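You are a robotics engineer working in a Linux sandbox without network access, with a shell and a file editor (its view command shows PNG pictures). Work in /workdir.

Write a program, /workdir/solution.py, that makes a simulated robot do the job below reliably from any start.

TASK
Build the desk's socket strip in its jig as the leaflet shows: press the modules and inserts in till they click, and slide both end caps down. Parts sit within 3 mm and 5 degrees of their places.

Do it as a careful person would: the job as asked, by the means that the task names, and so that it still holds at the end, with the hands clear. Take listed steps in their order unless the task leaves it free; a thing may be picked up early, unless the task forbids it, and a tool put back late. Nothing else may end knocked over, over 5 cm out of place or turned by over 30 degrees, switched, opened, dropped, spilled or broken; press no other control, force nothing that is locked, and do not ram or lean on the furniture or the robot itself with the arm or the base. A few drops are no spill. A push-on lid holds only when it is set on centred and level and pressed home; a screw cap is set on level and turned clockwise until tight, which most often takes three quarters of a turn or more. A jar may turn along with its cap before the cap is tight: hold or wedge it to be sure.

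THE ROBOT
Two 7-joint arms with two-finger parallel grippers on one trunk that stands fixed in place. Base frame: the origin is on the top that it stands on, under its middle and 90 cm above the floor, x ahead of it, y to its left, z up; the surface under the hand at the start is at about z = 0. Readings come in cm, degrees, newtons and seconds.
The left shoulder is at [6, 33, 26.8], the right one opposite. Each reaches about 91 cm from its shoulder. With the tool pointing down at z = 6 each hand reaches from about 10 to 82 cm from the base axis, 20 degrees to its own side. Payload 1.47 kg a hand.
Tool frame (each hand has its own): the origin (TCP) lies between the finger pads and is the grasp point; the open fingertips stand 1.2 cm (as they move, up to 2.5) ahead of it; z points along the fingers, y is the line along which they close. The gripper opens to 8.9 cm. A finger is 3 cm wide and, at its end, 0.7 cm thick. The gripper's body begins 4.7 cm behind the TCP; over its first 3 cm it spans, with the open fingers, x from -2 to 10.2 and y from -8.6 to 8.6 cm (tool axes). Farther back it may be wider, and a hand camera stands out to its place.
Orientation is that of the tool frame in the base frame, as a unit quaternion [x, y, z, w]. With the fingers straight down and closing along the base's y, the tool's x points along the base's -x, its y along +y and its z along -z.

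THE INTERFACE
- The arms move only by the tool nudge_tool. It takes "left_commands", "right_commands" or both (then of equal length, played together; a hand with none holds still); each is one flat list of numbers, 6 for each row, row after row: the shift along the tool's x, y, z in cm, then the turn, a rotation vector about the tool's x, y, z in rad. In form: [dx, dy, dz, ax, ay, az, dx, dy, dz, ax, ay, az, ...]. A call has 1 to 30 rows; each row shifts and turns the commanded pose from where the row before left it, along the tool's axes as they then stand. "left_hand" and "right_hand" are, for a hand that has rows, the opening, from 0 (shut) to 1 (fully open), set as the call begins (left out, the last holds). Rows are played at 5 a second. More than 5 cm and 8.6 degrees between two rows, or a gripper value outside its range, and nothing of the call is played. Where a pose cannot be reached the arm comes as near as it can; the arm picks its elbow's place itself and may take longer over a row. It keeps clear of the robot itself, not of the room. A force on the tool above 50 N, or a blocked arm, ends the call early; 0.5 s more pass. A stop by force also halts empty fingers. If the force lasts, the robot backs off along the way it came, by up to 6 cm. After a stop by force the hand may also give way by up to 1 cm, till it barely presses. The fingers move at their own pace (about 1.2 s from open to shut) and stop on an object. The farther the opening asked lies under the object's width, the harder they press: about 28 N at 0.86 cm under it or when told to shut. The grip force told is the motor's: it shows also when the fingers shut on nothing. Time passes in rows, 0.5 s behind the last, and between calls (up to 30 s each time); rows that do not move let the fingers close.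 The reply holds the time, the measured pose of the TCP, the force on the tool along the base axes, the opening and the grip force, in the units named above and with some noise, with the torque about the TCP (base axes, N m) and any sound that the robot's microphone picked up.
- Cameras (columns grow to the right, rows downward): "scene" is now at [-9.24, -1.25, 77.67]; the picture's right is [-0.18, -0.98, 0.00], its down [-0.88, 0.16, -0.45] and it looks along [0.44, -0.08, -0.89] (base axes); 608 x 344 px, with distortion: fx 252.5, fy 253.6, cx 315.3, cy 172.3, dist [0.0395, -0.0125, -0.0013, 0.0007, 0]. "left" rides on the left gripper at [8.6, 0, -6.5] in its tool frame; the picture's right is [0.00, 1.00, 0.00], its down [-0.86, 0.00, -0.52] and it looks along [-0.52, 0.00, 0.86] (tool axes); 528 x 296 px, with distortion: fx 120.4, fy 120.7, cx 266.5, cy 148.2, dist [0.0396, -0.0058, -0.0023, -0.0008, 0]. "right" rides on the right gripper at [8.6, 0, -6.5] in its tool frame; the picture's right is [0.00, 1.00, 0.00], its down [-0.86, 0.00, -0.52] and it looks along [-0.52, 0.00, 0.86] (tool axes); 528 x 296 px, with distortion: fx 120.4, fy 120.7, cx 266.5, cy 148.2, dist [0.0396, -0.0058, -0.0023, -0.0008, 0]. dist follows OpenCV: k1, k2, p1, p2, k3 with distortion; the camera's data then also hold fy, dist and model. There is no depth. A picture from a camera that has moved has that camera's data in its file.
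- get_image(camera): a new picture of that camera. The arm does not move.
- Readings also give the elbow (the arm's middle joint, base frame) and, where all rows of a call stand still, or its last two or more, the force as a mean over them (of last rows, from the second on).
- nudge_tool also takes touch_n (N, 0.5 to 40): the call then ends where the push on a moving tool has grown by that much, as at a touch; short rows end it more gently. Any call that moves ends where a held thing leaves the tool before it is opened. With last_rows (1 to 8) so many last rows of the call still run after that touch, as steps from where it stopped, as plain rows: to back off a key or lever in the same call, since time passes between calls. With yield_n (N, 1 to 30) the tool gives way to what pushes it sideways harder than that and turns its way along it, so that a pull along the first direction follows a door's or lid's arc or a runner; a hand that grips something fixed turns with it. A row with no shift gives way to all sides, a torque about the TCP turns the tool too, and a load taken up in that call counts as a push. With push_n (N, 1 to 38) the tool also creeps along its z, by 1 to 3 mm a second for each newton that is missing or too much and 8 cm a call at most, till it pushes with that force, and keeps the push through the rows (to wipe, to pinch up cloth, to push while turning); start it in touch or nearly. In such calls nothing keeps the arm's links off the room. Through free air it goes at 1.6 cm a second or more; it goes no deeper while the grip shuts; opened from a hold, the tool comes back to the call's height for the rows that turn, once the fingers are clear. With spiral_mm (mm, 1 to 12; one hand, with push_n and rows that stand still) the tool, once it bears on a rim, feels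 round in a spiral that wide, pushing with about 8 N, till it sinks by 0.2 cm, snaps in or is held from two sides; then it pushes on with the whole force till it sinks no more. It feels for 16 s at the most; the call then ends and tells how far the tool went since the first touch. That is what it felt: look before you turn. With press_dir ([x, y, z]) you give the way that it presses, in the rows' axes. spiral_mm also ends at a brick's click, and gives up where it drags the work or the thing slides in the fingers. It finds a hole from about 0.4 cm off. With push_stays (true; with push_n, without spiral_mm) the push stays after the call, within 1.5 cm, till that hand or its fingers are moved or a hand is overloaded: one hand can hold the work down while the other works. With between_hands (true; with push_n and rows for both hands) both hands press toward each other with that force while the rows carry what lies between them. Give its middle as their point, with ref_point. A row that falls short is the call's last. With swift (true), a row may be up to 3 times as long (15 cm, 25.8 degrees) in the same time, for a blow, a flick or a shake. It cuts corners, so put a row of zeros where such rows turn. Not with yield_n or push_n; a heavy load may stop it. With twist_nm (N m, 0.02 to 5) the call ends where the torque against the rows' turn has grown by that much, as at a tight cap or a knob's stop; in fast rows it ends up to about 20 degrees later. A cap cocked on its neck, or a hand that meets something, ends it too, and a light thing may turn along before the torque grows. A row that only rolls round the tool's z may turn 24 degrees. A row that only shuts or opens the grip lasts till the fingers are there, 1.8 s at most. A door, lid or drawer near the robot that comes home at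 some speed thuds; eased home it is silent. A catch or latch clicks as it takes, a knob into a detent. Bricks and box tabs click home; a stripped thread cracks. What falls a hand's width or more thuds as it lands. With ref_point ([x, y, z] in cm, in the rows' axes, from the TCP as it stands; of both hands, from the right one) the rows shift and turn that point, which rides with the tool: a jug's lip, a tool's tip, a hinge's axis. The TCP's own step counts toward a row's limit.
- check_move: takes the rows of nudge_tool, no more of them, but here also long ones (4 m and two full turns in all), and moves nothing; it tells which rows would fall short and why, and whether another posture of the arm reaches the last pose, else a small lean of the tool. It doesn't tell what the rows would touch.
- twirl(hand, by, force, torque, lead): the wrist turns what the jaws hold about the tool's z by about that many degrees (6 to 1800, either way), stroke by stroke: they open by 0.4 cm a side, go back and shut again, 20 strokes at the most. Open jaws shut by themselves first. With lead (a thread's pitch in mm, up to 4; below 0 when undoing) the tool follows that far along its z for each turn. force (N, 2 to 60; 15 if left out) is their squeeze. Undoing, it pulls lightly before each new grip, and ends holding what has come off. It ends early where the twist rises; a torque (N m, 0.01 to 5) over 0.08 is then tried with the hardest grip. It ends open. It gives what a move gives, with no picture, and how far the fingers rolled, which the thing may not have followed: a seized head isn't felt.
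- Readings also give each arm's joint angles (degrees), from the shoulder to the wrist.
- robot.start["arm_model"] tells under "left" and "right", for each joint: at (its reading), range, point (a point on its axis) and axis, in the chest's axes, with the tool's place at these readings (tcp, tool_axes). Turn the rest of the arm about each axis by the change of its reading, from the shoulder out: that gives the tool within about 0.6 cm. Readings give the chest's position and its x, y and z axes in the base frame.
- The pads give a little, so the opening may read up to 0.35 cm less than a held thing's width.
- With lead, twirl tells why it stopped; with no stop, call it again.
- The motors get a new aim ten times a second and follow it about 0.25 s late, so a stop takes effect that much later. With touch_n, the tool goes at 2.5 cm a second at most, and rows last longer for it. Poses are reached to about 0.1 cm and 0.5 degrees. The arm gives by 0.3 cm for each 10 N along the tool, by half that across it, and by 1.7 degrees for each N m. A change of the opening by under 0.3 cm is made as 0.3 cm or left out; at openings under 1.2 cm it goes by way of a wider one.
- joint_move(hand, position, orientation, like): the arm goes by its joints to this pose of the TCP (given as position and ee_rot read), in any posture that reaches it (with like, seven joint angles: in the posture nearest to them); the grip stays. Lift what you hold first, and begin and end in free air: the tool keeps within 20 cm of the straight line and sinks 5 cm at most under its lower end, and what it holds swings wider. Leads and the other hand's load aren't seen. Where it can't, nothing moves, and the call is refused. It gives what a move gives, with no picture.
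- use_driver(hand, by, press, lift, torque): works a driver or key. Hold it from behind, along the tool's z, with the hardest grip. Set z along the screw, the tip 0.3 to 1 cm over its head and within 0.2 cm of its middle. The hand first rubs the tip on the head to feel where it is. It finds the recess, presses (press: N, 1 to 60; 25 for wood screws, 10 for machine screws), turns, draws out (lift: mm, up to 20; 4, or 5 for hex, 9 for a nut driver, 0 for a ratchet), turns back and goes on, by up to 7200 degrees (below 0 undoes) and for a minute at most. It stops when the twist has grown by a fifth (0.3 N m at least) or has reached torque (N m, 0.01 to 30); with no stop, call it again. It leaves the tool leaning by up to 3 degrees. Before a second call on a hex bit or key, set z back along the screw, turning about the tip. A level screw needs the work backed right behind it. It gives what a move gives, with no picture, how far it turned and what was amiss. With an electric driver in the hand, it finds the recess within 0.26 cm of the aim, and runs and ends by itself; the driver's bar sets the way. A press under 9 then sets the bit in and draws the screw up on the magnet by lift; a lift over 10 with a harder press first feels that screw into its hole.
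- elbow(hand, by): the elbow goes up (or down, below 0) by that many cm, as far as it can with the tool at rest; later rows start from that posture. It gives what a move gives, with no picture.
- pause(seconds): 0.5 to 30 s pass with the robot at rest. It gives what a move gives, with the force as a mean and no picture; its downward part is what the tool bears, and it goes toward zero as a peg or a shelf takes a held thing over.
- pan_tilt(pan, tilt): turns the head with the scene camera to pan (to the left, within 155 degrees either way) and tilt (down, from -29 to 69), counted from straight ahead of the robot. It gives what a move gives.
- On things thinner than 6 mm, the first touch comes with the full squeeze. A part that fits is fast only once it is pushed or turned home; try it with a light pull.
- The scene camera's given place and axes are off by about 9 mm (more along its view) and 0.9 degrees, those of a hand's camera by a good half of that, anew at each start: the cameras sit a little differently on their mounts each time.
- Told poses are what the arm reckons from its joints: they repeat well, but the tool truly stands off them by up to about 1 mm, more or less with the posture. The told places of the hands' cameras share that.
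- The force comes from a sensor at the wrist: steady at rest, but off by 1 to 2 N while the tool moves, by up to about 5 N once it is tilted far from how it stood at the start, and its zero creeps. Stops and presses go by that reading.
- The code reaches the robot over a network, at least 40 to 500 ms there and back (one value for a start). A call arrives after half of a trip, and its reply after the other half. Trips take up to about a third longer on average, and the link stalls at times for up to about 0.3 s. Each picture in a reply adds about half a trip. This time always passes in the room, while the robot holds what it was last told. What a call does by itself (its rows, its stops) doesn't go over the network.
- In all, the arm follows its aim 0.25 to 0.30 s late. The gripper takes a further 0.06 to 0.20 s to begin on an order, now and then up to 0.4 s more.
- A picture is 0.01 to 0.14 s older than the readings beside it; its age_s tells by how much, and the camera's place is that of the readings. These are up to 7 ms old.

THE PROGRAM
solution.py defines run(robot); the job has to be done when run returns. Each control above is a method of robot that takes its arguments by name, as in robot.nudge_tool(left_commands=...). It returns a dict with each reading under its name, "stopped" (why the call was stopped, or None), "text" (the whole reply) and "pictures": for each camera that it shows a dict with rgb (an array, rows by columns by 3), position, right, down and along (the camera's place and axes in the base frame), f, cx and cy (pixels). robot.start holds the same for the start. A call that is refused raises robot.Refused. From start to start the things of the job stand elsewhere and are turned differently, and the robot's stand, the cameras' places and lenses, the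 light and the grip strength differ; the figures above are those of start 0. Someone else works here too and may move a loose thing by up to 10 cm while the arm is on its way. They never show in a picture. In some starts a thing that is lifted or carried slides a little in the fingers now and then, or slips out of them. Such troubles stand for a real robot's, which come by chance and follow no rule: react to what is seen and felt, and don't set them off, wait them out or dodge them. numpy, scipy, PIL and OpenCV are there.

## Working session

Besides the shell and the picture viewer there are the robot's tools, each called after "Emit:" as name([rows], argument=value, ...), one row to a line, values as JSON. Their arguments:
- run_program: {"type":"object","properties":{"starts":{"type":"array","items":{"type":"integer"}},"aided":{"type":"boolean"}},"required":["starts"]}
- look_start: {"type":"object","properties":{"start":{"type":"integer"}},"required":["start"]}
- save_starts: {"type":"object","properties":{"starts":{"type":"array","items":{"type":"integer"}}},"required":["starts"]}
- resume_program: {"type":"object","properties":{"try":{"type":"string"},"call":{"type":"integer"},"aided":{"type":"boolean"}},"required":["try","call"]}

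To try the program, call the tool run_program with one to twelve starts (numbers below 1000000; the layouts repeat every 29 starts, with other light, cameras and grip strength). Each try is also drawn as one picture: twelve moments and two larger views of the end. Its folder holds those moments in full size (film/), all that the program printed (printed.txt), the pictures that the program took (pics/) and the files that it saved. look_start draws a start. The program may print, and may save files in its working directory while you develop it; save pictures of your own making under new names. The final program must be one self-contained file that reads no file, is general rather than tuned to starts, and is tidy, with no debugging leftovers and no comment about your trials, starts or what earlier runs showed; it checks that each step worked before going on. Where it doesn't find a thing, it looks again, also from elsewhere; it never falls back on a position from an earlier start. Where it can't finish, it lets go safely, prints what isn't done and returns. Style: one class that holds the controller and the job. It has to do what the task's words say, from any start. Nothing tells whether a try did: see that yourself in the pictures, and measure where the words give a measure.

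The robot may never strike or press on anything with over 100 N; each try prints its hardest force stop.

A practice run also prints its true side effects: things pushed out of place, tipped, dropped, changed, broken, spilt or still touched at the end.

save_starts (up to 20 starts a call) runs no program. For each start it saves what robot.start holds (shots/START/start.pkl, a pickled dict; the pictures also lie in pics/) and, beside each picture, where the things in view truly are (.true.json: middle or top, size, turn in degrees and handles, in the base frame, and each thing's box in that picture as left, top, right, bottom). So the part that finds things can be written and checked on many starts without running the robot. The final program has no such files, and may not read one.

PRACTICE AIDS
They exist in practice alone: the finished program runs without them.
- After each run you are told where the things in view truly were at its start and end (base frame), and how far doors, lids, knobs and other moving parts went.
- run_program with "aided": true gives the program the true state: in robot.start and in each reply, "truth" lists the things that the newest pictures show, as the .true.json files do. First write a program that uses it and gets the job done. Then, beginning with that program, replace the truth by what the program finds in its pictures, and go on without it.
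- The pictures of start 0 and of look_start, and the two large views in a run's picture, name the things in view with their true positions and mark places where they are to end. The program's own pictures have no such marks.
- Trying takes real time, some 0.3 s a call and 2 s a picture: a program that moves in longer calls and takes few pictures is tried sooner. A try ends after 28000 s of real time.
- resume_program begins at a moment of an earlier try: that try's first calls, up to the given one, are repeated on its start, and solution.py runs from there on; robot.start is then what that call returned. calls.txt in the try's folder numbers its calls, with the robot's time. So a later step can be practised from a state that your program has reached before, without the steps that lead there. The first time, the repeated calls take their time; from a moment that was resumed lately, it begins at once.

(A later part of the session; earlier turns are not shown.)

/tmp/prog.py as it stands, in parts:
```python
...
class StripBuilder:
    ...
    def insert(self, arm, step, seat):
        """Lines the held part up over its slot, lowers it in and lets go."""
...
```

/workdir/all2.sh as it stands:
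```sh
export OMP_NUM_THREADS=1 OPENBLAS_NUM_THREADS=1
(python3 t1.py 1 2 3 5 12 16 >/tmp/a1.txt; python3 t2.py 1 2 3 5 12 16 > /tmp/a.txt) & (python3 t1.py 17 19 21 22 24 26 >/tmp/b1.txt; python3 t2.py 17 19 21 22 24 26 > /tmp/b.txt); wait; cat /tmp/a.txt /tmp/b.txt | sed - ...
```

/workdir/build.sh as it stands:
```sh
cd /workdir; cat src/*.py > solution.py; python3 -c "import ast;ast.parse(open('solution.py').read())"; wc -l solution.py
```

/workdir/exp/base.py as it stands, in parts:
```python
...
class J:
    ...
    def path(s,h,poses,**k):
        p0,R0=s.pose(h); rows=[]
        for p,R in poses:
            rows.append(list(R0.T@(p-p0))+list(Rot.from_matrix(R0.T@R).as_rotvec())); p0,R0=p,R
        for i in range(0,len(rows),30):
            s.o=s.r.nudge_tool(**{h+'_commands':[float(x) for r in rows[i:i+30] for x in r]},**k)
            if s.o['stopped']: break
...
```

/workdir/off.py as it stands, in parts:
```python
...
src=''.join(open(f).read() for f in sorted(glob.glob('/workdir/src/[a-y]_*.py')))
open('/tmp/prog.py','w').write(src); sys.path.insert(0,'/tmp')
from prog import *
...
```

```bash
cd /workdir && cat src/d_job.py src/z_debug.py
```

```text
    # ----------------------------------------------------------- planning

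    def grasps(self, part, axes, pitches):
        """The free grasps of a part, best first; hold is the tool's pose in the part's frame."""
        up, obstacles, found = part.pose[2, :3], self.obstacles(part), []
        held_by = part.shape.blocks[0 if up[2] > -.7 else 1]
        point = np.r_[(held_by.low + held_by.high)[:2] / 2, held_by.low[2] + .5]
        offset, depth = lattice([0, .55, -.55, 1.1, -1.1], [1.3, .9, .6, .3, 0]).reshape(-1, 2).T
        for axis, sign, pitch in product([axis for axis in axes if abs(up[axis]) < .72], (1, -1), pitches):
            closing, width = sign * np.eye(3)[axis], (held_by.high - held_by.low)[axis]
            level = unit(up - closing * (up @ closing))
            face = np.sign(level) * (abs(level) == abs(level).max())
            holds = (frame(point, np.cross(face, closing), closing, -face) @ turn(Y, pitch)
                     @ rigid(np.outer(offset, X) + np.outer(depth - fingertip(width), Z)))
            tools, way = part.pose @ holds, part.pose[:3, :3] @ level
            ends = np.array([tools[0], raised(tools[0], width, way=way)])
            efforts = [self.effort(arm, ends).max() for arm in self.arms]
            if np.isinf(efforts).all() or hand_gap(obstacles, ends[1], width + WIDE)[0] < .3:
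                continue
            gap = self.finger_room(obstacles, tools, width, NARROW, way)
            cost = abs(pitch) / 15 + offset ** 2 + 2 * (1.3 - depth) ** 2 + 8 * np.maximum(.35 - gap, 0)
            found += [Record(arm=arm, hold=holds[k], axis=axis, point=point, width=width, way=way, cost=cost[k] + effort)
                      for arm, effort in zip(self.arms, efforts) if np.isfinite(effort)
                      for k in np.flatnonzero(gap > .1)]
        return sorted(found, key=lambda grasp: grasp.cost)

    @staticmethod
    def finger_room(obstacles, tools, width, extra, way):
        """How near the hand comes to the obstacles as it comes in, opened by extra, and closes."""
        tools = tools @ rigid((fingertip(width) - fingertip(width + extra)) * Z)
        return np.min([hand_gap(obstacles, rigid(back * way) @ tools, width + extra) for back in (0, 1.5)], 0)

    @staticmethod
    def release_rise(load):
        """How far above its seat a held part is when the fingertips are just over the opening."""
        lowest = carry(inv(load.pose), finger_points(load.width))[:, 2].min()
        return max(load.shape.blocks[0].low[2] - lowest + .15, .1)

    def can_fit(self, load, step, seat):
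        """Whether the fingers let a held part go deep enough into its slot."""
        rise = self.release_rise(load)
        tool = rigid(rise * Z) @ self.strip.pose @ seat @ inv(load.pose)
        return step.entry - rise > .85 and hand_gap([self.strip], tool, load.width)[0] > .08

    def plan_fit(self, part, step):
        """The best grasp and seat with which a part goes straight into its slot, if there is one."""
        if lean(part.pose[:3, 2]) > 40:
            return None
        plans = []
        for pitches, good_enough in (([0], 3), ([12, -12, 25, -25], 7)):
            options = [(grasp, seat) for grasp in self.grasps(part, [1], pitches) for seat in step.poses]
            for arm in self.arms:
                own = [(grasp, seat) for grasp, seat in options if grasp.arm is arm]
                if own:
                    tools = np.array([rigid(2 * Z) @ self.strip.pose @ seat @ grasp.hold for grasp, seat in own])
                    costs = self.effort(arm, tools) + [grasp.cost for grasp, _ in own]
                    costs[hand_gap(self.room, tools, own[0][0].width + WIDE) < 1] = np.inf
                    plans += [Record(grasp=grasp, seat=seat, cost=cost) for (grasp, seat), cost in zip(own, costs)]
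            for plan in sorted((plan for plan in plans if plan.cost < good_enough), key=lambda plan: plan.cost):
                if self.can_fit(self.as_load(part, plan.grasp), step, plan.seat):
                    return plan
        return None

    @staticmethod
    def as_load(part, grasp):
        return Record(kind=part.kind, shape=part.shape, pose=inv(grasp.hold), width=grasp.width)

    def free_spots(self, but):
        """Roomy places on the board that both arms reach."""
        spots = carry(self.board.pose, lattice(range(-10, 11), range(-27, 28), [0]).reshape(-1, 3))
        standing = [thing for thing in self.things(but) if thing.shape is not DESK and thing is not self.board]
        merit = np.minimum(distance(standing, spots + 1.2 * Z), 8)
        for arm in self.arms:
            merit -= np.maximum(abs(norm((spots - arm.points[0])[:, :2], axis=1) - 44) - 14, 0) / 3
        chosen = []
        for _ in range(6):
            chosen.append(spots[merit.argmax()])
            merit[norm(spots - chosen[-1], axis=1) < 5] = -np.inf
        return np.array(chosen), standing

    def set_downs(self, arm, load, rest, but=None):
        """Free poses in which the arm can leave its load resting that way, best first."""
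        tool = rest @ inv(load.pose)
        floor = carry(rest, load.shape.edges[:, :3])[:, 2].min()
        if lean(-tool[:3, 2]) > 70 or carry(tool, outline(load.width)[0])[:, 2].min() < floor + .15:
            return []
        spots, standing = self.free_spots(but)
        poses = rigid(spots)[:, None] @ turn(Z, np.arange(0, 360, 20)) @ rest @ rigid(-load.shape.middle)
        poses = self.rested(load.shape, poses.reshape(-1, 4, 4))
        tools = poses @ inv(load.pose)
        gap = hand_gap(standing, tools, load.width + WIDE, load)
        cost = np.maximum(self.effort(arm, tools), self.effort(arm, raised(tools, load.width, load)))
        cost += np.where(gap > .4, 2 * np.maximum(2 - gap, 0), np.inf) + np.arange(len(poses)) / len(poses)
        return [poses[k] for k in np.argsort(cost) if np.isfinite(cost[k])]

    def plan_move(self, part, step):
        """A grasp and a new place for a part: upright if that can be done, else a step towards it."""
        pitches = [0, 12, -12, 25, -25, 45, -45, 65, -65]
        grasps = self.grasps(part, [1, 0], pitches)
        now = RESTS[(RESTS[:, 2, :3] @ part.pose[2, :3]).argmax()]

        def fits(moved):
            return moved.kind != step.kind or self.plan_fit(moved, step)

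        def can_be_stood_up(moved):
            return any(lean(-grasp.hold[:3, 2]) < 70 and grasp.cost < 7 for grasp in self.grasps(moved, [1, 0], [-25]))

        stages = [([RESTS[0]], fits), (RESTS[[1, 2, 4, 5]], can_be_stood_up), ([now], lambda moved: True)]
        for rests, leads_on in stages:
            options = ((grasp, self.set_downs(grasp.arm, self.as_load(part, grasp), rest, part))
                       for grasp in grasps for rest in rests)
            for grasp, poses in islice((option for option in options if option[1]), 4):
                for pose in poses[:10]:
                    if leads_on(Record(kind=part.kind, shape=part.shape, pose=pose)):
                        return Record(grasp=grasp, pose=pose)
        return None

    # ----------------------------------------------------------- handling

    def check_grip(self, arm):
        if abs(self.opening(arm) - arm.held.width) > .3:
            raise RuntimeError(f"the {arm.held.kind} is not properly between the fingers")

    def approach(self, part, grasp):
        """Comes over a part and measures it from two places with the hand turned as for the grasp."""
        arm = grasp.arm
        self.make_room_for(arm)
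        self.set_fingers(arm, max(grasp.width + WIDE, 5))
        hover = raised(part.pose @ grasp.hold, grasp.width, way=grasp.way)
        ahead = (middle(part) - place(hover @ arm.camera)) * (1, 1, 0)
        aside = unit(hover[:3, 1] * (1, 1, 0))
        others = rigid(np.array([ahead, .6 * ahead, 6 * aside, -6 * aside]) + Z) @ hover
        usable = (self.effort(arm, others) < 4) & (hand_gap(self.obstacles(), others, self.opening(arm)) > 1.5)
        usable &= (norm(place(others - hover), axis=1) > 4) & (abs(solve(arm, others)[0] - solve(arm, hover)[0]).max(1) < 60)
        views = []
        for tool in others[usable][:1]:
            with suppress(RuntimeError):
                self.travel(arm, tool)
                views.append(self.snap(arm))
        self.travel(arm, hover)
        views.append(self.snap(arm))
        self.review(views)
        views, before = best_views(views, middle(part), 2), part.pose
        if views and not self.vacated:
            upright = lean(part.pose[:3, 2]) < 1
            freedom = LEVEL if len(views) > 1 else FLAT
            sharp = fit_edges(part, self.things(part), views, freedom if upright else freedom[:-1], (4, 3, 2, 2))
            self.note("approach", len(views), sharp, place(part.pose) - place(before), apart(before, part.pose)[1], part)
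            if sharp < .4 or apart(before, part.pose)[0] > .7:
                self.forget(part)
                self.vacated.append(middle(part))
        if self.vacated:
            raise RuntimeError("a part has been moved")

    def pick(self, part, grasp):
        arm = grasp.arm
        self.approach(part, grasp)
        goal = part.pose @ grasp.hold
        roomy = self.finger_room(self.obstacles(part), goal, grasp.width, WIDE, grasp.way)[0]
        tight = self.finger_room(self.obstacles(part), goal, grasp.width, NARROW, grasp.way)[0]
        self.set_fingers(arm, grasp.width + (WIDE if roomy > min(.4, tight - .02) else NARROW))
        touched = (self.glide(arm, rigid(.5 * grasp.way) @ goal, stride=.5, touch_n=4)
                   or self.glide(arm, goal, stride=.15, touch_n=4))
        length, angle = apart(self.tool(arm), goal)
        if length > .4 or angle > 3:
            self.failed.append((arm, goal))
            if touched:
                self.forget(part)
                self.vacated.append(middle(part))
            raise RuntimeError(f"the fingers did not get around the {part.kind}")
        if touched:
            self.glide(arm, rigid(.15 * grasp.way) @ self.tool(arm))
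        self.set_fingers(arm, 0)
        self.forget(part)
        self.vacated.append(middle(part))
        if not -.15 < self.opening(arm) - grasp.width < .2:
            self.set_fingers(arm, grasp.width + NARROW)
            raise RuntimeError(f"what the fingers closed on is not as wide as the {part.kind}")

        # The pads centre the part and turn it square to them.
        pose = inv(self.tool(arm)) @ part.pose
        point, closing = carry(pose, grasp.point), pose[:3, grasp.axis] * np.sign(pose[1, grasp.axis])
        arm.held = self.as_load(part, grasp)
        arm.held.pose = stepped(pose, np.r_[-point[1] * Y, np.cross(closing, Y)], point)
        self.lift(arm, grasp.way)
        self.check_grip(arm)

    def let_go(self, arm, extra=WIDE):
        self.set_fingers(arm, max(self.opening(arm), arm.held.width) + extra)
        arm.held = None
        self.lift(arm)

    def set_down(self, arm, pose):
        """Lowers the held part till it meets the ground, and leaves it there."""
        load = arm.held
        self.vacated.append(carry(pose, load.shape.middle))
        self.travel(arm, raised(pose @ inv(load.pose), load.width, load))
        self.see_load(arm)
        goal = pose @ inv(load.pose)
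        if not self.glide(arm, rigid(.6 * Z) @ goal, stride=.5, touch_n=5):
            self.glide(arm, rigid(-.3 * Z) @ goal, stride=.08, touch_n=2.5)
        self.let_go(arm)

    def insert(self, arm, step, seat):
        """Lines the held part up over its slot, lowers it in and lets go."""
        load = arm.held
        height = -load.shape.low[2]

        def tool_at(rise):
            return rigid(rise * Z) @ self.strip.pose @ seat @ inv(load.pose)

        def rise():
            return self.tool(arm)[2, 3] - tool_at(0)[2, 3]

        self.vacated.append(place(self.strip.pose @ seat))
        self.travel(arm, raised(tool_at(0), load.width, load))
        for _ in range(3):
            views = [self.see_load(arm)]
            if not self.can_fit(load, step, seat) or lean(-tool_at(0)[:3, 2]) > 32:
                raise RuntimeError(f"the {load.kind} has slid too far in the fingers")
            self.glide(arm, tool_at(height + .9), stride=.5, touch_n=5)
            views.append(self.see_load(arm))
            in_hand = Record(shape=load.shape, pose=self.tool(arm) @ load.pose)
            before = self.strip.pose
            sharp = fit_edges(self.strip, [in_hand, *self.things(self.strip)], views[1:], LEVEL)
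            self.note("strip", sharp, place(self.strip.pose), bearing(self.strip.pose[:3, 0]))
            if sharp < .35 or apart(before, self.strip.pose)[0] > .6:
                self.strip.pose = before
            deepest = self.release_rise(load)
            for goal, stride in ((height + .3, .15), (step.entry + .2, .2), (deepest, .25)):
                if self.glide(arm, tool_at(goal), stride, touch_n=4):
                    break
            for _ in range(2):
                if rise() > step.entry - .7:
                    self.check_grip(arm)
                    self.nudge(arm, np.zeros((5, 6)), push_n=8, spiral_mm=3, press_dir=(-self.tool(arm)[2, :3]).tolist())
            self.check_grip(arm)
            self.note("entered", step.entry - rise(), place(self.tool(arm)) - place(tool_at(rise())))
            if rise() < step.entry - .7:
                if step.entry - rise() < 1.4 and rise() > deepest + .2:
                    self.glide(arm, rigid((deepest - rise()) * Z) @ self.tool(arm), stride=.2, touch_n=8)
                self.let_go(arm)
                return
            self.lift(arm)
        raise RuntimeError(f"the {load.kind} does not go into its slot")

    def press_home(self, step):
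        """Presses a part that stands in its slot with the fingertips till it clicks or is down."""
        top = self.strip.pose @ step.poses[0] @ rigid(.4 * X)
        tools = top @ rigid(fingertip(step.fingers) * Z) @ downward((0, 0, 0), np.array([0, 180]))
        costs = np.array([self.effort(arm, tools) + 3 * arm.parked for arm in self.arms])
        arm = self.arms[costs.min(1).argmin()]
        turns = np.array([apart(self.tool(arm), tool)[1] for tool in tools])
        home = tools[(costs[costs.min(1).argmin()] + turns / 60).argmin()]
        self.make_room_for(arm)
        self.set_fingers(arm, step.fingers)
        hover = raised(home, step.fingers)
        length, angle = apart(self.tool(arm), hover)
        if length < 4 and angle < 30:
            self.glide(arm, hover)
        else:
            self.travel(arm, hover)
        clicks = self.clicks
        if not self.glide(arm, rigid(-.6 * Z) @ home, stride=.3, touch_n=4):
            raise RuntimeError(f"the {step.kind} is not in its slot")
        for force in (step.press, step.press + 7, step.press + 13):
            self.nudge(arm, np.zeros((8, 6)), push_n=force)
            proud = self.tool(arm)[2, 3] - home[2, 3]
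            self.note("pressed", force, proud, self.clicks - clicks)
            if abs(proud) < .25 and (self.clicks > clicks or not step.clicks):
                break
        self.lift(arm)
        if abs(proud) > (.4 if self.clicks > clicks else .25):
            raise RuntimeError(f"the {step.kind} does not go all the way down")

    def stands_in_slot(self, part, step):
        offsets = inv(self.strip.pose @ step.poses) @ part.pose
        return ((norm(place(offsets)[:, :2], axis=1) < .3) & (place(offsets)[:, 2] < step.entry - .6)
                & (norm(rotvec(offsets), axis=1) < .12)).any()

    def recover(self):
        """Empties the hands without dropping anything and takes them up out of the way."""
        for arm in self.arms:
            if arm.held and self.opening(arm) < .8:
                arm.held = None
            self.lift(arm)
            if arm.held:
                arm.held.width = self.opening(arm)
                up = (self.tool(arm) @ arm.held.pose)[2, :3]
                rests = sorted(RESTS, key=lambda rest: -rest[2, :3] @ up)
                pose = next((pose for rest in rests for pose in self.set_downs(arm, arm.held, rest)), None)
                if pose is None:
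                    raise RuntimeError("there is no room to set the part down")
                self.set_down(arm, pose)

    # ------------------------------------------------------------ the job

    def advance(self, step):
        """One move towards a step; tells whether its part is home."""
        part = self.locate(step)
        self.note("part", part)
        if self.stands_in_slot(part, step):
            self.forget(part)
            self.vacated.append(middle(part))
        elif plan := self.plan_fit(part, step):
            self.note("fit", plan)
            self.pick(part, plan.grasp)
            self.insert(plan.grasp.arm, step, plan.seat)
        else:
            # The part itself is moved if it can be, else the neighbour that hems it in.
            for other in sorted(self.loose, key=lambda other: norm(middle(other) - middle(part)))[:3]:
                if plan := self.plan_move(other, step):
                    self.note("move", other, plan)
                    self.pick(other, plan.grasp)
                    self.set_down(plan.grasp.arm, plan.pose)
                    return False
            self.forget(part)
            self.vacated.append(middle(part))
            raise RuntimeError(f"there is no way to take hold of the {part.kind}")
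        self.press_home(step)
        return True

    def set_done(self, steps):
        """Notes which parts are home; from now on they belong to the strip's shape."""
        self.done = steps
        self.strip.shape = CHANNEL
        for step in steps:
            self.strip.shape = joined(self.strip.shape, SHAPES[step.kind], step.poses[0])

    def do_step(self, step):
        trouble = None
        for _ in range(12):
            try:
                self.recover()
                if self.advance(step):
                    self.set_done(self.done + [step])
                    self.vacated.clear()
                    return
            except (RuntimeError, self.robot.Refused) as setback:
                self.note("SETBACK", setback)
                trouble = setback
        raise RuntimeError(f"the {step.kind} could not be fitted ({trouble})")

    def inspect(self):
        """Looks along the strip and reopens the steps whose parts are not there."""
        arm = min(self.arms, key=lambda arm: arm.parked)
        views = self.look(arm, carry(self.strip.pose, np.array([[(x, 4, 17), (x, 0, 0)] for x in (7, -7)], float)))
        parts = [Record(kind=step.kind, shape=SHAPES[step.kind], pose=self.strip.pose @ step.poses[0]) for step in self.done]
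        scene = [*self.things(self.strip), Record(shape=CHANNEL, pose=self.strip.pose), *parts]
        self.set_done([step for step, part in zip(self.done, parts)
                       if not self.has_gone(part, views, [thing for thing in scene if thing is not part])])

    def build(self):
        try:
            self.map_desk()
            for _ in range(2):
                for step in self.to_do():
                    self.do_step(step)
                self.inspect()
                if not self.to_do():
                    break
        except (RuntimeError, LookupError, self.robot.Refused) as trouble:
            print("Stopped:", trouble)
        for tidy_up in (self.recover, self.recover, *(lambda arm=arm: self.park(arm) for arm in self.arms)):
            with suppress(RuntimeError, self.robot.Refused):
                tidy_up()
        if self.to_do():
            print("Not done:", ", ".join(step.kind for step in self.to_do()))
        else:
            print("The socket strip is built.")


def run(robot):
    StripBuilder(robot).build()


import pickle, time, traceback, re
np.set_printoptions(suppress=True, precision=2, linewidth=250)


def fmt(x):
    if isinstance(x, (float, np.floating)): return f"{x:.2f}"
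    if isinstance(x, Record):
        if hasattr(x, "grasp"):
            g = x.grasp
            return (f"{g.arm.name} axis {g.axis} cost {g.cost:.1f}/{getattr(x, 'cost', 0):.1f} tip {carry(g.hold, fingertip(g.width) * Z)} z {g.hold[:3, 2]}"
                    + (f" to {place(x.pose)} up {x.pose[2, :3]}" if hasattr(x, "pose") else ""))
        return (f"{x.kind} {middle(x)} yaw {wrap(bearing(x.pose[:3, 1]) - 90):.1f} lean {lean(x.pose[:3, 2]):.0f}"
                + (f" g/a {x.gain / max(x.area, 1e-6):.1f} su {x.suits:.2f} sh {x.sharp:.2f}" if hasattr(x, "sharp") else ""))
    return str(x)


class Spy:
    def __init__(s, robot, log):
        s.r, s.log, s.start, s.Refused, s.n, s.last, s.pics = robot, log, robot.start, robot.Refused, 0, robot.start, 0

    def __getattr__(s, name):
        def call(**k):
            o = getattr(s.r, name)(**k); s.n += 1
            if name == "get_image":
                p = dict(o["pictures"][k["camera"]]); p.update(hand=k["camera"], n=s.n, state={a: b for a, b in s.last.items() if a.startswith(("left", "right"))}, tag=[f.name for f in traceback.extract_stack()[-5:-2]])
                with open("pics.pkl", "ab") as f: pickle.dump(p, f)
                s.log(f"  .{s.n} pic {s.pics}"); s.pics += 1
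            elif "left_position" in o:
                s.last = o; h = k.get("hand") or ("left" if "left_commands" in k else "right")
                extra = [l for l in o["text"].split("\n") if l.startswith(("heard", "the "))]
                opt = {a: (round(b, 2) if isinstance(b, float) else b) for a, b in k.items() if not isinstance(b, (list, str))}
                s.log(f"  .{s.n} t{o['time_s']} {name[:5]} {h[0]} {o[h + '_position']} F{o[h + '_contact_force']} w{o[h + '_grip_width']}/{o[h + '_gripper_force']} {opt or ''} {(o['stopped'] or '')[:90]} {extra or ''}")
            return o
        return call


class Debug(StripBuilder):
    def __init__(self, robot):
        self.file = open("log.txt", "w")
        super().__init__(Spy(robot, self.note))

    def note(self, *a):
        if a[-1] is not None: print(*map(fmt, a), file=self.file, flush=True)

    def dump(self):
        with open("states.pkl", "ab") as f:
            pickle.dump((self.robot.n, {k: v for k, v in vars(self).items() if k not in ("robot", "file")}), f)

    def calibrate(self, arm, views):
        q = super().calibrate(arm, views)
        self.note("calib", arm.name, len(views), q, place(arm.mount), np.degrees(rotvec(arm.mount)), place(self.board.pose), place(self.strip.pose), bearing(self.strip.pose[:3, 0]), arm.tint)
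        return q

    def advance(self, step):
        self.note("=====", step.kind, "call", self.robot.n, "cpu", time.process_time(), "missing", dict(self.missing())); self.dump()
        return super().advance(step)

    def study(self, spot):
        self.note("study", spot); return super().study(spot)

    def see_load(self, arm):
        self.dump()
        v = super().see_load(arm)
        p = Record(kind=arm.held.kind, shape=arm.held.shape, pose=self.tool(arm) @ arm.held.pose)
        for t in self.reading.get("truth") or []:
            if t["name"].endswith(p.kind) and norm(t["centre"] - middle(p)) < 2.5: self.note("truth", p, t["centre"], t["yaw"], t.get("tilt", 0))
        return v


def run(robot):
    t0 = time.time(); d = Debug(robot)
    pickle.dump({k: v for k, v in robot.start.items()}, open("start.pkl", "wb"))
    d.build()
    print("real", round(time.time() - t0), "cpu", round(time.process_time()))
```

```bash
cd /workdir && python3 - <<'E'
s=open('off.py').read()
s=s.replace("open('/tmp/prog.py','w').write(src); sys.path.insert(0,'/tmp')","import os\nopen(f'/tmp/prog{os.getpid()}.tmp','w').write(src); os.replace(f'/tmp/prog{os.getpid()}.tmp','/tmp/prog.py'); sys.path.insert(0,'/tmp'); sys.dont_write_bytecode=True")
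open('off.py','w').write(s)
E
cat t5.py; cat t2.py; time bash all2.sh | grep missing; time python3 t5.py 1 2 3 5 12 16 17 19 21 22 24 26 2>&1 | cut -c1-150 | tail -80; bash build.sh
```

```text
# offline planning check on detected layouts
from off import *
exec(open('src/z_debug.py').read().split('class Spy')[0])
for S in map(int,sys.argv[1:]):
    b,V=pickle.load(open(f'/tmp/d{S}.pkl','rb')); b.note=lambda *a:0; print('==',S)
    for a in b.arms: a.parked=False
    for p in b.loose: p.studied=True
    for st in STEPS:
        if st.kind in b.missing() and not any(p.kind==st.kind for p in b.loose): b.set_done(b.done+[st]); continue
        t0=time.time(); p=b.locate(st); pl=b.plan_fit(p,st)
        for k in range(3):
            if pl: break
            m=b.plan_move(p,st); print('  MOVE',fmt(p)[:60],'|',fmt(m),round(time.time()-t0,1))
            if not m: break
            p.pose=m.pose; pl=b.plan_fit(p,st)
        if not pl or pl.cost>2.2: print('  ',fmt(p)[:60],'|',fmt(pl),round(time.time()-t0,1))
        b.forget(p); b.set_done(b.done+[st])
from off import *
verbose='-v' in sys.argv
for S in [int(a) for a in sys.argv[1:] if a[0]!='-']:
    b,V=pickle.load(open(f'/tmp/b{S}.pkl','rb')); T=cam.truth(S); t0=time.time(); print('==',S)
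    def note(spot,f,p):
        s=f'{spot[:2].round(1)} {f:.2f} '
        if p:
            t=min([t for t in T if 'yaw' in t],key=lambda t:norm(t['centre']-middle(p))); e=middle(p)-t['centre']
            dy=wrap(bearing(p.pose[:3,1])-90-t['yaw']); dy=dy if 'cap' in p.kind else wrap(2*dy)/2
            good=t['name'].endswith(p.kind) and norm(e)<.25 and abs(dy)<3 and not t.get('tilt') and p.suits>.8 and p.sharp>.55 and rival(p)<.88
            if good and not verbose: return
            s+=desc(p)+f" | {t['name'][-12:]} {e.round(1)} {dy:.0f} {t.get('tilt')} rival {rival(p):.2f}"
        if p: print(s)
    b.note=note; b.detect(V); print('missing',dict(b.missing()),round(time.time()-t0,1)); b.note=None
    pickle.dump((b,V),open(f'/tmp/d{S}.pkl','wb'))
missing {} 5.1
missing {} 5.7
missing {} 6.5
missing {} 7.2
missing {} 5.8
missing {'white mains module': 1} 6.1
missing {} 5.1
missing {} 6.4
missing {} 6.8
missing {} 6.6
missing {} 6.6
missing {} 6.9
== 1
   charging module [ 24.28 -12.46   2.94] yaw -3.4 lean 0 g/a 3 | left axis 1 cost 2.8/3.0 tip [ 0.55 -0.   -1.1 ] z [ 0. -0. -1.] 0.5
== 2
  MOVE end cap [16.2  -6.71  1.34] yaw -5.3 lean 86 g/a 3.8 su 0.95 | left axis 1 cost 0.6/0.0 tip [-0.9  0.  -0.5] z [-1.  0.  0.] to [ 28.35 -15.72 
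  MOVE end cap [ 30.47 -14.95   2.14] yaw 20.0 lean 90 g/a 3.8 su 0 | left axis 1 cost 3.2/0.0 tip [-0.31  0.   -1.25] z [-0.91  0.   -0.42] to [ 30.4
== 3
  MOVE end cap [50.43 19.35  1.53] yaw -17.7 lean 90 g/a 3.2 su 0.8 | right axis 1 cost 1.6/0.0 tip [ 0.9  0.  -0.5] z [1. 0. 0.] to [27.17 14.29  2.1
  MOVE end cap [27.56 12.06  2.14] yaw 100.0 lean 90 g/a 3.2 su 0.8 | right axis 1 cost 3.4/0.0 tip [ 0.31 -0.   -1.25] z [ 0.91 -0.   -0.42] to [27.5
== 5
  MOVE network insert [ 45.61 -12.94   0.85] yaw 3.3 lean 85 g/a 3. | left axis 1 cost 6.2/0.0 tip [ 0.   0.  -1.5] z [1. 0. 0.] to [ 28.59 -12.43   1
  MOVE network insert [ 27.48 -12.02   1.65] yaw -20.0 lean 90 g/a  | left axis 1 cost 6.3/0.0 tip [ 0.   0.  -0.4] z [ 0.91 -0.   -0.42] to [ 27.48 -
== 12
   network module [ 33.06 -40.68   3.  ] yaw 95.4 lean 0 g/a 3. | left axis 1 cost 2.3/2.5 tip [-0.55 -0.   -1.68] z [-0.42 -0.   -0.91] 0.4
  MOVE end cap [28.82 25.94  1.3 ] yaw -83.0 lean 86 g/a 3.5 su 0.9 | left axis 1 cost 4.6/0.0 tip [-0.31  0.   -1.25] z [-0.91  0.   -0.42] to [ 27.5
== 16
   network module [ 22.68 -42.06   2.71] yaw 1.3 lean 19 g/a 3. | right axis 1 cost 1.4/2.7 tip [ 0.   0.  -1.8] z [ 0.  0. -1.] 0.1
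== 17
  MOVE end cap [15.34 21.61  1.34] yaw 2.1 lean 86 g/a 3.6 su 0.94  | right axis 1 cost 0.5/0.0 tip [-0.9 -0.  -0.5] z [-1. -0.  0.] to [ 33.73 -17.72
  MOVE end cap [ 31.6  -16.94   2.14] yaw 160.0 lean 90 g/a 3.6 su  | left axis 1 cost 3.2/0.0 tip [-0.31  0.   -1.25] z [-0.91  0.   -0.42] to [ 31.6
== 19
  MOVE charging module [44.56 24.18  1.11] yaw -0.2 lean 88 g/a 3.7 | right axis 1 cost 2.2/0.0 tip [ 0.6  0.  -0.5] z [1. 0. 0.] to [27.49 14.75  1.9
  MOVE charging module [29.44 14.04  1.91] yaw 160.0 lean 90 g/a 3. | right axis 1 cost 7.0/0.0 tip [-0.46 -0.   -1.5 ] z [ 0.91 -0.   -0.42] to [29.4
  MOVE network insert [45.31  7.46  0.97] yaw 95.0 lean 83 g/a 3.1  | left axis 0 cost 2.2/0.0 tip [ 0.   -0.6   0.15] z [ 0. -1.  0.] to [ 28.64 -11.
  MOVE network insert [ 27.48 -11.96   1.75] yaw 100.0 lean 90 g/a  | left axis 0 cost 5.5/0.0 tip [ 0.   0.  -0.4] z [-0.   -0.91 -0.42] to [27.47 -5
   network insert [27.47 -5.96  1.98] yaw -60.0 lean 0 g/a 3.1  | left axis 1 cost 2.8/3.0 tip [ 1.1 -0.  -1. ] z [ 0. -0. -1.] 2.5
== 21
  MOVE charging module [49.58 12.03  1.47] yaw 1.8 lean 77 g/a 3.4  | right axis 1 cost 3.3/0.0 tip [ 0.6  0.  -1.6] z [1. 0. 0.] to [30.2  15.94  1.9
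  MOVE charging module [30.57 13.9   1.91] yaw 100.0 lean 90 g/a 3. | right axis 1 cost 5.2/0.0 tip [ 0.08 -0.   -1.75] z [ 0.91 -0.   -0.42] to [30.5
== 22
  MOVE network insert [ 44.92 -26.49   0.89] yaw -19.2 lean 84 g/a  | left axis 1 cost 8.8/0.0 tip [-0.39  0.   -0.01] z [0.71 0.   0.71] to [26.33 10
  MOVE network insert [27.44 11.14  1.65] yaw -160.0 lean 90 g/a 3. | left axis 1 cost 6.6/0.0 tip [ 0.   0.  -0.4] z [ 0.91 -0.   -0.42] to [ 27.48 -
   end cap [ 40.59 -39.27   3.15] yaw -166.5 lean 0 g/a 3.5 su  | right axis 1 cost 2.7/4.7 tip [-0.89  0.   -1.61] z [ 0.21  0.   -0.98] 0.3
== 24
  MOVE network insert [49.96 -9.3   1.01] yaw 88.0 lean 84 g/a 2.9  | left axis 0 cost 5.1/0.0 tip [ 0.   0.  -1.5] z [ 0. -1.  0.] to [ 31.8  -14.79 
  MOVE network insert [ 30.64 -14.99   1.75] yaw 100.0 lean 90 g/a  | left axis 0 cost 5.5/0.0 tip [ 0.   0.  -0.4] z [-0.   -0.91 -0.42] to [31.64 -9
== 26
1478 solution.py
real	0m55.935s
user	1m44.772s
sys	0m2.535s

real	0m32.473s
user	0m46.450s
sys	0m0.579s
```

Emit:
run_program(starts=[18,26], aided=true)

```text
start 18: the program ran to its end; ended at 353 s after 195 calls; force stops 0; side effects: none; picture: runs/008_start18/film.png
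truly, at the start (base frame, cm): channel end cap middle [25.0, 26.6, 3.1], turned 2.0 degrees; channel end cap middle [41.4, -24.2, 3.1], turned 124.0 degrees; switch module middle [37.9, -5.1, 3.1], turned 95.0 degrees; fuse module middle [43.8, 13.5, 3.1], turned -94.0 degrees; white mains module middle [42.8, 18.7, 2.9], turned 102.0 degrees; white mains module middle [40.9, 1.0, 2.9], turned -19.0 degrees; red mains module middle [35.9, 16.0, 2.9], turned 169.0 degrees; charging module middle [46.3, -8.6, 2.9], turned 173.0 degrees; network module middle [33.4, -16.9, 2.9], turned 86.0 degrees; network insert middle [45.6, 8.6, 2.0], turned -134.0 degrees; network insert middle [40.0, -9.6, 2.0], turned -155.0 degrees; spray bottle trigger middle [69.6, 42.3, 22.5], turned to -0.0 degrees (shut 0.0, open 20.0); socket strip leaflet middle [61.3, -5.7, 13.3], turned -95.0 degrees; green assembly board middle [33.5, 5.0, 1.1], turned -90.0 degrees; socket strip channel middle [26.5, 5.0, 2.6], turned -90.0 degrees; sponge middle [43.0, 51.0, 1.6]
truly, at the end (base frame, cm): channel end cap middle [41.4, -24.2, 3.1], turned 124.0 degrees; switch module middle [26.6, 16.3, 3.5], turned 90.0 degrees; fuse module middle [26.6, 14.1, 4.5], turned -90.0 degrees; white mains module middle [42.8, 18.7, 2.9], turned 102.0 degrees; white mains module middle [40.9, 1.0, 2.9], turned -19.0 degrees; red mains module middle [35.9, 16.0, 2.9], turned 169.0 degrees; charging module middle [46.3, -8.6, 2.9], turned 173.0 degrees; network module middle [33.4, -16.9, 2.9], turned 86.0 degrees; network insert middle [45.6, 8.6, 2.0], turned -134.0 degrees; network insert middle [40.0, -9.6, 2.0], turned -155.0 degrees; sponge middle [43.0, 51.0, 1.6]
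truly, parts that move: spray bottle trigger turns from 0 (shut) to 20 (open) degrees: -0 at the start, -0 to -0 on the way, -0 at the end; left desk cable flap turns from 0 (shut) to 105 (open) degrees: -0 at the start, -0 to -0 on the way, -0 at the end
Stopped: no fuse module is in sight
Not done: fuse module, white mains module, white mains module, red mains module, charging module, network module, network insert, network insert, end cap, end cap
real 299 cpu 18

start 26: the program ran to its end; ended at 740 s after 472 calls; force stops 0; side effects: none; picture: runs/008_start26/film.png
truly, at the start (base frame, cm): channel end cap middle [26.1, 28.3, 3.1], turned -173.0 degrees; channel end cap middle [19.7, 3.2, 3.1], turned 1.0 degrees; switch module middle [37.5, -8.8, 3.1], turned 105.0 degrees; fuse module middle [42.2, 16.7, 3.1], turned -145.0 degrees; white mains module middle [36.7, 25.0, 2.9], turned -8.0 degrees; white mains module middle [41.6, -1.4, 2.9], turned -46.0 degrees; red mains module middle [32.3, 34.9, 2.9], turned -109.0 degrees; charging module middle [34.9, 6.1, 2.9], turned -132.0 degrees; network module middle [39.7, -19.8, 2.9], turned 44.0 degrees; network insert middle [46.7, 22.1, 2.0], turned 118.0 degrees; network insert middle [46.0, 4.4, 2.0], turned 133.0 degrees; socket strip leaflet middle [61.8, 16.1, 13.3], turned -88.0 degrees; green assembly board middle [33.5, 10.0, 1.1], turned -90.0 degrees; socket strip channel middle [26.5, 10.0, 2.6], turned -90.0 degrees; sponge middle [43.0, 56.0, 1.6]; spray bottle trigger middle [72.1, 47.0, 22.5], turned to -0.0 degrees (shut 0.0, open 20.0)
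truly, at the end (base frame, cm): channel end cap middle [26.4, 23.8, 3.1], turned 90.0 degrees; channel end cap middle [26.5, -3.8, 3.1], turned -90.0 degrees; switch module middle [26.5, 21.2, 3.5], turned -90.0 degrees; fuse module middle [26.5, 19.0, 3.5], turned -90.0 degrees; white mains module middle [26.5, 15.6, 3.3], turned -90.0 degrees; white mains module middle [26.5, 11.1, 3.3], turned -90.0 degrees; red mains module middle [26.5, 6.6, 3.3], turned 90.0 degrees; charging module middle [26.5, 3.2, 3.3], turned -89.0 degrees; network module middle [26.5, -0.1, 3.3], turned 91.0 degrees; network insert middle [26.5, -1.2, 5.1], turned 91.0 degrees; network insert middle [26.5, 1.0, 5.1], turned -89.0 degrees
truly, parts that move: spray bottle trigger turns from 0 (shut) to 20 (open) degrees: -0 at the start, -0 to -0 on the way, -0 at the end; left desk cable flap turns from 0 (shut) to 105 (open) degrees: -0 at the start, -0 to -0 on the way, -0 at the end
The socket strip is built.
real 690 cpu 23
```

```bash
cd /workdir && grep -v " pic " runs/008_start18/log.txt | cut -c1-210 | sed -n 1,135p
```

```text
  .1 t1.3 nudge l [42.05, 27.19, 36.01] F[-0.1, -0.1, 0.0] w8.89/0.2   
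  .2 t2.6 nudge r [37.93, -9.69, 36.04] F[0.3, 0.3, 0.2] w8.89/0.1   
  .3 t6.6 joint r [19.98, -57.3, 36.0] F[0.8, -0.1, -0.2] w8.89/0.0   
  .4 t11.4 joint l [33.42, 7.95, 37.46] F[0.0, -0.2, -0.1] w8.89/0.1   
  .6 t13.9 joint l [33.19, 33.6, 17.24] F[0.1, -0.2, 0.0] w8.89/0.1   
  .8 t16.2 joint l [39.97, 26.73, 17.19] F[0.0, -0.1, 0.0] w8.89/0.1   
  .10 t18.1 joint l [39.67, 14.1, 17.23] F[0.2, -0.1, -0.2] w8.89/0.0   
  .12 t20.6 joint l [22.36, 3.97, 10.19] F[0.1, -0.3, 0.0] w8.89/0.1   
  .14 t24.0 joint l [25.97, 4.63, 10.21] F[0.0, -0.3, 0.0] w8.89/0.1   
  .16 t26.6 joint l [32.95, 26.63, 17.21] F[0.1, -0.2, 0.0] w8.89/0.0   
  .18 t28.7 joint l [25.09, 12.79, 17.21] F[0.2, -0.2, 0.0] w8.89/0.1   
  .20 t31.4 joint l [28.39, 29.92, 17.21] F[0.4, -0.5, -0.1] w8.89/0.1   
  .22 t38.8 joint l [26.01, 3.35, 10.18] F[0.1, -0.1, 0.0] w8.89/0.1   
calib left 9 0.83 [-0.22 -0.05  0.39] [ 0.   -0.33 -0.58] [33.52  4.9   0.8 ] [26.49  4.97  4.4 ] -90.09 [ 0.01 -0.26  4.28]
  .24 t43.4 joint l [19.99, 57.25, 36.02] F[0.0, -0.2, -0.1] w8.89/0.1   
  .25 t46.4 joint r [32.57, -20.81, 21.31] F[0.2, -0.2, -0.6] w8.89/0.0   
  .26 t47.6 joint r [33.65, -24.7, 17.33] F[0.1, -0.4, -0.6] w8.89/0.0   
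  .28 t50.0 joint r [40.59, -17.86, 17.32] F[0.7, -0.1, -0.1] w8.89/0.1   
  .30 t52.9 joint r [40.24, -5.41, 17.37] F[0.4, -0.2, -0.1] w8.89/0.0   
  .32 t56.0 joint r [22.97, 4.91, 10.38] F[0.4, -0.4, -0.1] w8.89/0.2   
  .34 t59.4 joint r [26.58, 4.28, 10.36] F[0.5, -0.9, -0.1] w8.89/0.1   
  .36 t61.7 joint r [33.57, -17.76, 17.35] F[0.4, 0.2, -0.4] w8.89/0.1   
  .38 t63.8 joint r [25.68, -3.85, 17.39] F[0.5, 0.1, 0.0] w8.89/0.0   
  .40 t66.3 joint r [28.91, -21.0, 17.37] F[0.7, 0.3, 0.0] w8.89/0.1   
  .42 t73.6 joint r [26.54, 5.54, 10.39] F[0.6, 0.0, 0.0] w8.89/0.1   
calib right 9 0.82 [ 0.41  0.   -0.24] [ 0.65 -0.4   0.65] [33.55  5.13  0.8 ] [26.51  5.09  4.4 ] -89.84 [-0.1  -0.26  4.21]
[40.56  1.16  1.5 ] 0.87 white mains module [40.88  1.02  2.99] yaw 160.7 lean 0 g/a 3.8 su 0.96 sh 0.97
[36.01 15.64  1.5 ] 0.86 red mains module [35.86 15.99  3.05] yaw -10.8 lean 0 g/a 4.0 su 0.97 sh 0.92
[ 33.62 -16.87   1.5 ] 0.82 network module [ 33.44 -16.84   3.02] yaw 86.2 lean 0 g/a 3.9 su 0.95 sh 0.98
[42.51 18.16  1.5 ] 0.82 white mains module [42.77 18.67  3.06] yaw 102.4 lean 0 g/a 3.5 su 0.95 sh 0.88
[43.52 13.67  1.5 ] 0.73 fuse module [43.75 13.59  3.23] yaw 87.0 lean 0 g/a 3.6 su 0.93 sh 0.58
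[ 41.14 -23.84   1.5 ] 0.71 end cap [ 41.48 -24.11   3.2 ] yaw 124.2 lean 0 g/a 4.1 su 0.95 sh 0.90
[24.98 26.61  1.5 ] 0.67 end cap [25.03 26.55  3.22] yaw 1.6 lean 0 g/a 4.0 su 0.96 sh 0.94
[38.08 -4.85  1.5 ] 0.64 switch module [37.9  -5.04  3.16] yaw 95.5 lean 0 g/a 2.8 su 0.86 sh 0.87
[46.09 -8.83  1.5 ] 0.56 charging module [46.3  -8.54  3.01] yaw 174.0 lean 0 g/a 3.5 su 0.91 sh 0.83
[45.54  8.67  1.5 ] 0.33 network insert [45.57  8.62  2.09] yaw 44.6 lean 0 g/a 3.5 su 0.89 sh 0.90
[40.09 -9.34  1.5 ] 0.30 network insert [40.02 -9.52  2.17] yaw 24.4 lean 0 g/a 3.2 su 0.88 sh 0.92
===== switch module call 43 cpu 8.51 missing {}
part switch module [37.9  -5.04  3.16] yaw 95.5 lean 0 g/a 2.8 su 0.86 sh 0.87
fit right axis 1 cost 0.1/0.4 tip [ 0.   0.  -1.8] z [ 0.  0. -1.]
  .44 t82.3 nudge r [26.55, 5.52, 10.39] F[0.6, 0.0, 0.1] w6.29/0.1 {'right_hand': 0.71}  
  .45 t84.5 joint r [37.06, 3.58, 11.48] F[0.4, -0.4, 0.1] w6.29/0.0   
  .47 t86.3 joint r [37.8, -5.07, 10.46] F[0.4, -0.3, 0.0] w6.29/0.1   
approach 2 0.91 [ 0.04  0.05 -0.01] 0.03 switch module [37.94 -4.99  3.15] yaw 95.5 lean 0 g/a 2.8 su 0.86 sh 0.87
  .49 t89.4 nudge r [37.97, -4.93, 6.05] F[0.5, 0.1, -0.1] w6.29/0.1 {'touch_n': 4}  
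  .50 t91.1 nudge r [37.93, -5.04, 5.56] F[0.3, -0.6, -0.5] w6.29/0.0 {'touch_n': 4}  
  .51 t93.3 nudge r [37.95, -5.0, 5.54] F[0.3, 0.1, -0.1] w4.89/28.0 {'right_hand': 0.0}  
  .52 t97.0 nudge r [37.96, -5.02, 12.88] F[0.3, -0.4, -0.5] w4.89/27.7 {'touch_n': 18}  
  .53 t99.5 joint r [26.58, 16.2, 12.87] F[0.4, 0.1, -0.3] w4.89/27.4   
load 0.75 42.43 [ 0.18  0.   -0.09] [ 0.   -0.91 -0.  ]
load 0.75 36.90 [ 0.18 -0.   -0.09] [-0.   -0.89 -0.  ]
truth switch module [26.58 16.05 10.58] yaw 89.9 lean 1 [26.6, 16.1, 10.4] 90.00 0
  .55 t102.7 nudge r [26.38, 16.65, 10.87] F[0.2, -0.1, -0.5] w4.89/27.6 {'touch_n': 5}  
load 0.82 34.32 [0.02 0.   0.02] [-0.   -0.05  0.  ]
load 0.80 29.25 [ 0.02 -0.    0.03] [-0.   -0.04 -0.  ]
truth switch module [26.37 16.47  8.58] yaw 90.5 lean 0 [26.4, 16.5, 8.4] 90.00 1
strip 0.77 [26.5   5.09  4.36] -89.92
  .57 t105.1 nudge r [26.49, 16.58, 10.26] F[0.2, -0.1, -0.1] w4.89/28.1 {'touch_n': 4}  
  .58 t107.1 nudge r [26.49, 16.4, 9.1] F[-0.4, -0.4, -0.2] w4.89/27.5 {'touch_n': 4}  
  .59 t109.1 nudge r [26.5, 16.46, 8.36] F[0.1, -0.5, -2.7] w4.89/27.3 {'touch_n': 4} stopped in row 6 (right hand): the force on the tool changed by as much as was asked; the  
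  .60 t115.3 nudge r [26.47, 16.46, 7.34] F[0.1, -0.7, -0.8] w4.89/27.6 {'push_n': 8, 'spiral_mm': 3} stopped in row 5 (right hand): it sank and bears again, or is held from two sides; the com ['the right tool 
entered 1.63 [-0.02 -0.06  0.  ]
  .61 t116.8 nudge r [26.47, 16.46, 7.34] F[0.4, -0.4, 0.2] w6.29/0.1 {'right_hand': 0.71}  
  .62 t118.0 nudge r [26.48, 16.48, 10.3] F[0.1, 0.0, -0.4] w6.29/0.0   
  .63 t119.8 nudge r [26.49, 16.49, 10.31] F[0.5, -0.2, -0.4] w3.17/0.1 {'right_hand': 0.36}  
  .64 t120.8 nudge r [26.47, 15.92, 10.62] F[0.2, -0.2, -0.2] w3.17/0.0   
  .65 t123.3 nudge r [26.45, 15.94, 8.92] F[0.2, -0.4, 0.6] w3.17/0.1 {'touch_n': 4} stopped in row 8 (right hand): the force on the tool changed by as much as was asked; the  
  .66 t125.7 nudge r [26.51, 15.97, 7.84] F[-3.3, -8.9, 19.4] w3.28/2.7 {'push_n': 20}  ['heard: snap']
pressed 20 0.02 1
  .67 t127.0 nudge r [26.52, 15.9, 9.61] F[0.3, -0.3, -0.1] w3.17/0.0   
  .68 t128.0 nudge r [26.47, 15.83, 10.59] F[0.6, 0.0, -0.4] w3.17/0.0   
===== fuse module call 68 cpu 8.94 missing {}
part fuse module [43.75 13.59  3.23] yaw 87.0 lean 0 g/a 3.6 su 0.93 sh 0.58
fit right axis 1 cost 0.4/0.5 tip [-0.55  0.   -1.8 ] z [ 0.  0. -1.]
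  .69 t129.8 nudge r [26.48, 15.85, 10.6] F[0.4, -0.1, -0.3] w6.29/0.0 {'right_hand': 0.71}  
  .70 t131.7 joint r [44.23, 22.2, 11.53] F[0.0, -0.8, -0.3] w6.29/0.1   
  .72 t133.8 joint r [43.75, 13.03, 10.52] F[0.0, -0.3, -0.2] w6.29/0.0   
approach 2 0.68 [ 0.05  0.01 -0.08] 0.65 fuse module [43.8  13.61  3.15] yaw 86.3 lean 0 g/a 3.6 su 0.93 sh 0.58
  .74 t137.2 nudge r [43.72, 13.04, 6.02] F[0.3, -0.3, -0.3] w6.29/0.0 {'touch_n': 4}  
  .75 t138.8 nudge r [43.79, 13.05, 5.5] F[0.1, 0.0, -0.1] w6.29/0.0 {'touch_n': 4}  
  .76 t141.1 nudge r [43.77, 13.05, 5.48] F[0.1, -0.2, 0.0] w4.89/27.4 {'right_hand': 0.0}  
  .77 t144.9 nudge r [43.81, 13.09, 12.88] F[-0.2, -0.1, -0.2] w4.89/27.3 {'touch_n': 18}  
  .78 t146.4 joint r [26.51, 13.55, 12.88] F[-0.2, -0.3, 0.3] w4.89/27.2   
load 0.41 23.17 [ 0.08 -0.   -0.02] [-0.    1.17 -0.  ]
load 0.38 18.81 [ 0.08  0.   -0.02] [-0.    1.23 -0.  ]
truth fuse module [26.52 14.11 10.55] yaw 90.0 lean 0 [26.6, 14.0, 10.6] -90.00 1
  .80 t148.5 nudge r [26.49, 13.47, 10.74] F[0.2, -0.3, -0.2] w4.89/27.4 {'touch_n': 5}  
load 0.62 28.51 [ 0.08 -0.   -0.22] [-0.   -0.29 -0.  ]
load 0.62 24.79 [ 0.08 -0.   -0.21] [-0.   -0.28  0.  ]
truth fuse module [26.48 13.96  8.62] yaw 90.0 lean 1 [26.5, 13.9, 8.4] -90.00 0
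strip 0.75 [26.53  5.08  4.39] -90.05
  .82 t150.8 nudge r [26.48, 13.59, 10.24] F[0.1, -0.4, 0.2] w4.89/27.1 {'touch_n': 4}  
  .83 t152.9 nudge r [26.54, 13.66, 9.0] F[0.2, -0.2, -0.3] w4.89/27.4 {'touch_n': 4}  
  .84 t154.4 nudge r [26.52, 13.67, 8.67] F[0.3, -0.3, -0.3] w4.89/27.4 {'touch_n': 4} stopped in row 4 (right hand): the force on the tool changed by as much as was asked; the  
  .85 t161.7 nudge r [26.48, 13.6, 6.87] F[-0.4, 0.0, 0.2] w4.89/27.6 {'push_n': 8, 'spiral_mm': 3} stopped in row 5 (right hand): it sank and bears again, or is held from two sides; the com ['the right tool we
entered 2.00 [-0.05 -0.    0.  ]
  .86 t163.2 nudge r [26.48, 13.59, 6.86] F[0.0, -0.4, -0.4] w6.24/0.1 {'right_hand': 0.71}  
  .87 t164.5 nudge r [26.47, 13.59, 10.22] F[0.0, -0.9, -0.1] w6.24/0.0   
  .88 t166.1 nudge r [26.48, 13.61, 10.27] F[0.1, -0.7, 0.1] w3.17/0.0 {'right_hand': 0.36}  
  .89 t167.2 nudge r [26.53, 13.69, 10.71] F[0.4, -0.5, -0.4] w3.17/0.0   
  .90 t169.6 nudge r [26.54, 13.68, 8.88] F[0.0, -0.5, 0.8] w3.17/0.0 {'touch_n': 4} stopped in row 8 (right hand): the force on the tool changed by as much as was asked; the  
  .91 t172.1 nudge r [26.6, 13.7, 8.8] F[-1.9, -9.1, 18.9] w3.25/2.5 {'push_n': 20}  
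pressed 20 0.94 0
  .92 t174.5 nudge r [26.65, 13.7, 8.78] F[-3.7, -13.9, 28.4] w3.35/5.1 {'push_n': 27}  
pressed 27 0.92 0
  .93 t177.1 nudge r [26.67, 13.7, 8.78] F[-4.6, -16.3, 32.4] w3.41/5.7 {'push_n': 33}  
pressed 33 0.92 0
  .94 t178.1 nudge r [26.48, 13.63, 8.85] F[0.5, -0.1, 0.1] w3.17/0.2  stopped in row 1 (right hand): the held thing left the tool; the commanded pose is now the 
SETBACK the fuse module does not go all the way down
  .95 t179.1 nudge r [26.47, 13.65, 10.65] F[0.2, -0.1, -0.2] w3.17/0.0   
===== fuse module call 95 cpu 9.33 missing {'fuse module': 1}
study [26.49 14.09  5.36]
  .96 t181.4 nudge r [26.48, 13.67, 10.66] F[0.2, -0.3, -0.1] w8.84/0.2 {'right_hand': 1.0}  
  .97 t183.2 joint r [27.66, 12.0, 9.85] F[0.1, -0.1, -0.2] w8.84/0.1   
  .99 t186.1 joint r [28.86, 14.57, 9.92] F[0.3, 0.0, -0.4] w8.84/0.0   
  .101 t189.0 joint r [26.75, 16.51, 9.82] F[0.2, -0.1, 0.1] w8.84/0.0   
  .103 t191.9 joint r [24.35, 15.1, 9.86] F[0.4, 0.2, -0.6] w8.84/0.0   
  .105 t194.5 joint r [26.71, 9.91, 9.88] F[0.6, -0.4, -0.4] w8.84/0.1   
[26.52 13.61  5.9 ] 0.78 charging module [26.53 13.85  2.89] yaw 88.9 lean 8 g/a 0.4 su 0.84 sh 0.38
study [43.8  13.61  3.15]
  .107 t197.4 joint r [41.5, 14.29, 9.8] F[0.3, -0.2, -0.5] w8.84/0.1   
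  .109 t200.3 joint r [43.82, 15.98, 9.85] F[0.3, -0.4, -0.6] w8.84/0.0   
  .111 t203.2 joint r [46.07, 14.35, 9.83] F[0.0, -0.2, -0.1] w8.84/0.0   
  .113 t206.2 joint r [45.21, 11.65, 9.94] F[0.2, 0.0, -0.1] w8.84/0.1   
  .115 t208.5 joint r [36.75, 13.23, 9.85] F[0.6, -0.1, 0.2] w8.84/0.0   
  .117 t211.6 joint r [33.82, -23.52, 17.39] F[0.0, 0.0, 0.0] w8.84/0.1   
  .119 t214.1 joint r [39.78, -16.7, 17.33] F[0.2, -0.4, -0.4] w8.84/0.0   
  .121 t217.0 joint r [40.53, -4.28, 17.32] F[0.3, -0.3, -0.2] w8.84/0.2   
  .123 t220.4 joint r [21.4, 5.47, 10.39] F[0.2, -0.5, -0.4] w8.84/0.0   
  .125 t224.2 joint r [25.8, 4.35, 10.32] F[0.2, -0.1, -0.1] w8.84/0.0   
  .127 t227.1 joint r [33.56, -16.93, 17.34] F[0.0, 0.0, -0.3] w8.84/0.0   
  .129 t230.0 joint r [26.19, -3.44, 17.38] F[0.4, -0.3, -0.3] w8.84/0.0   
  .131 t233.2 joint r [29.46, -19.73, 17.32] F[0.1, 0.0, -0.3] w8.84/0.1   
  .133 t240.2 joint r [26.26, 7.44, 10.34] F[0.4, -0.3, -0.7] w8.84/0.0   
[26.52 13.61  5.9 ] 0.83 charging module [26.24 14.86  2.64] yaw -89.5 lean 78 g/a 0.7 su 0.88 sh 0.67
```

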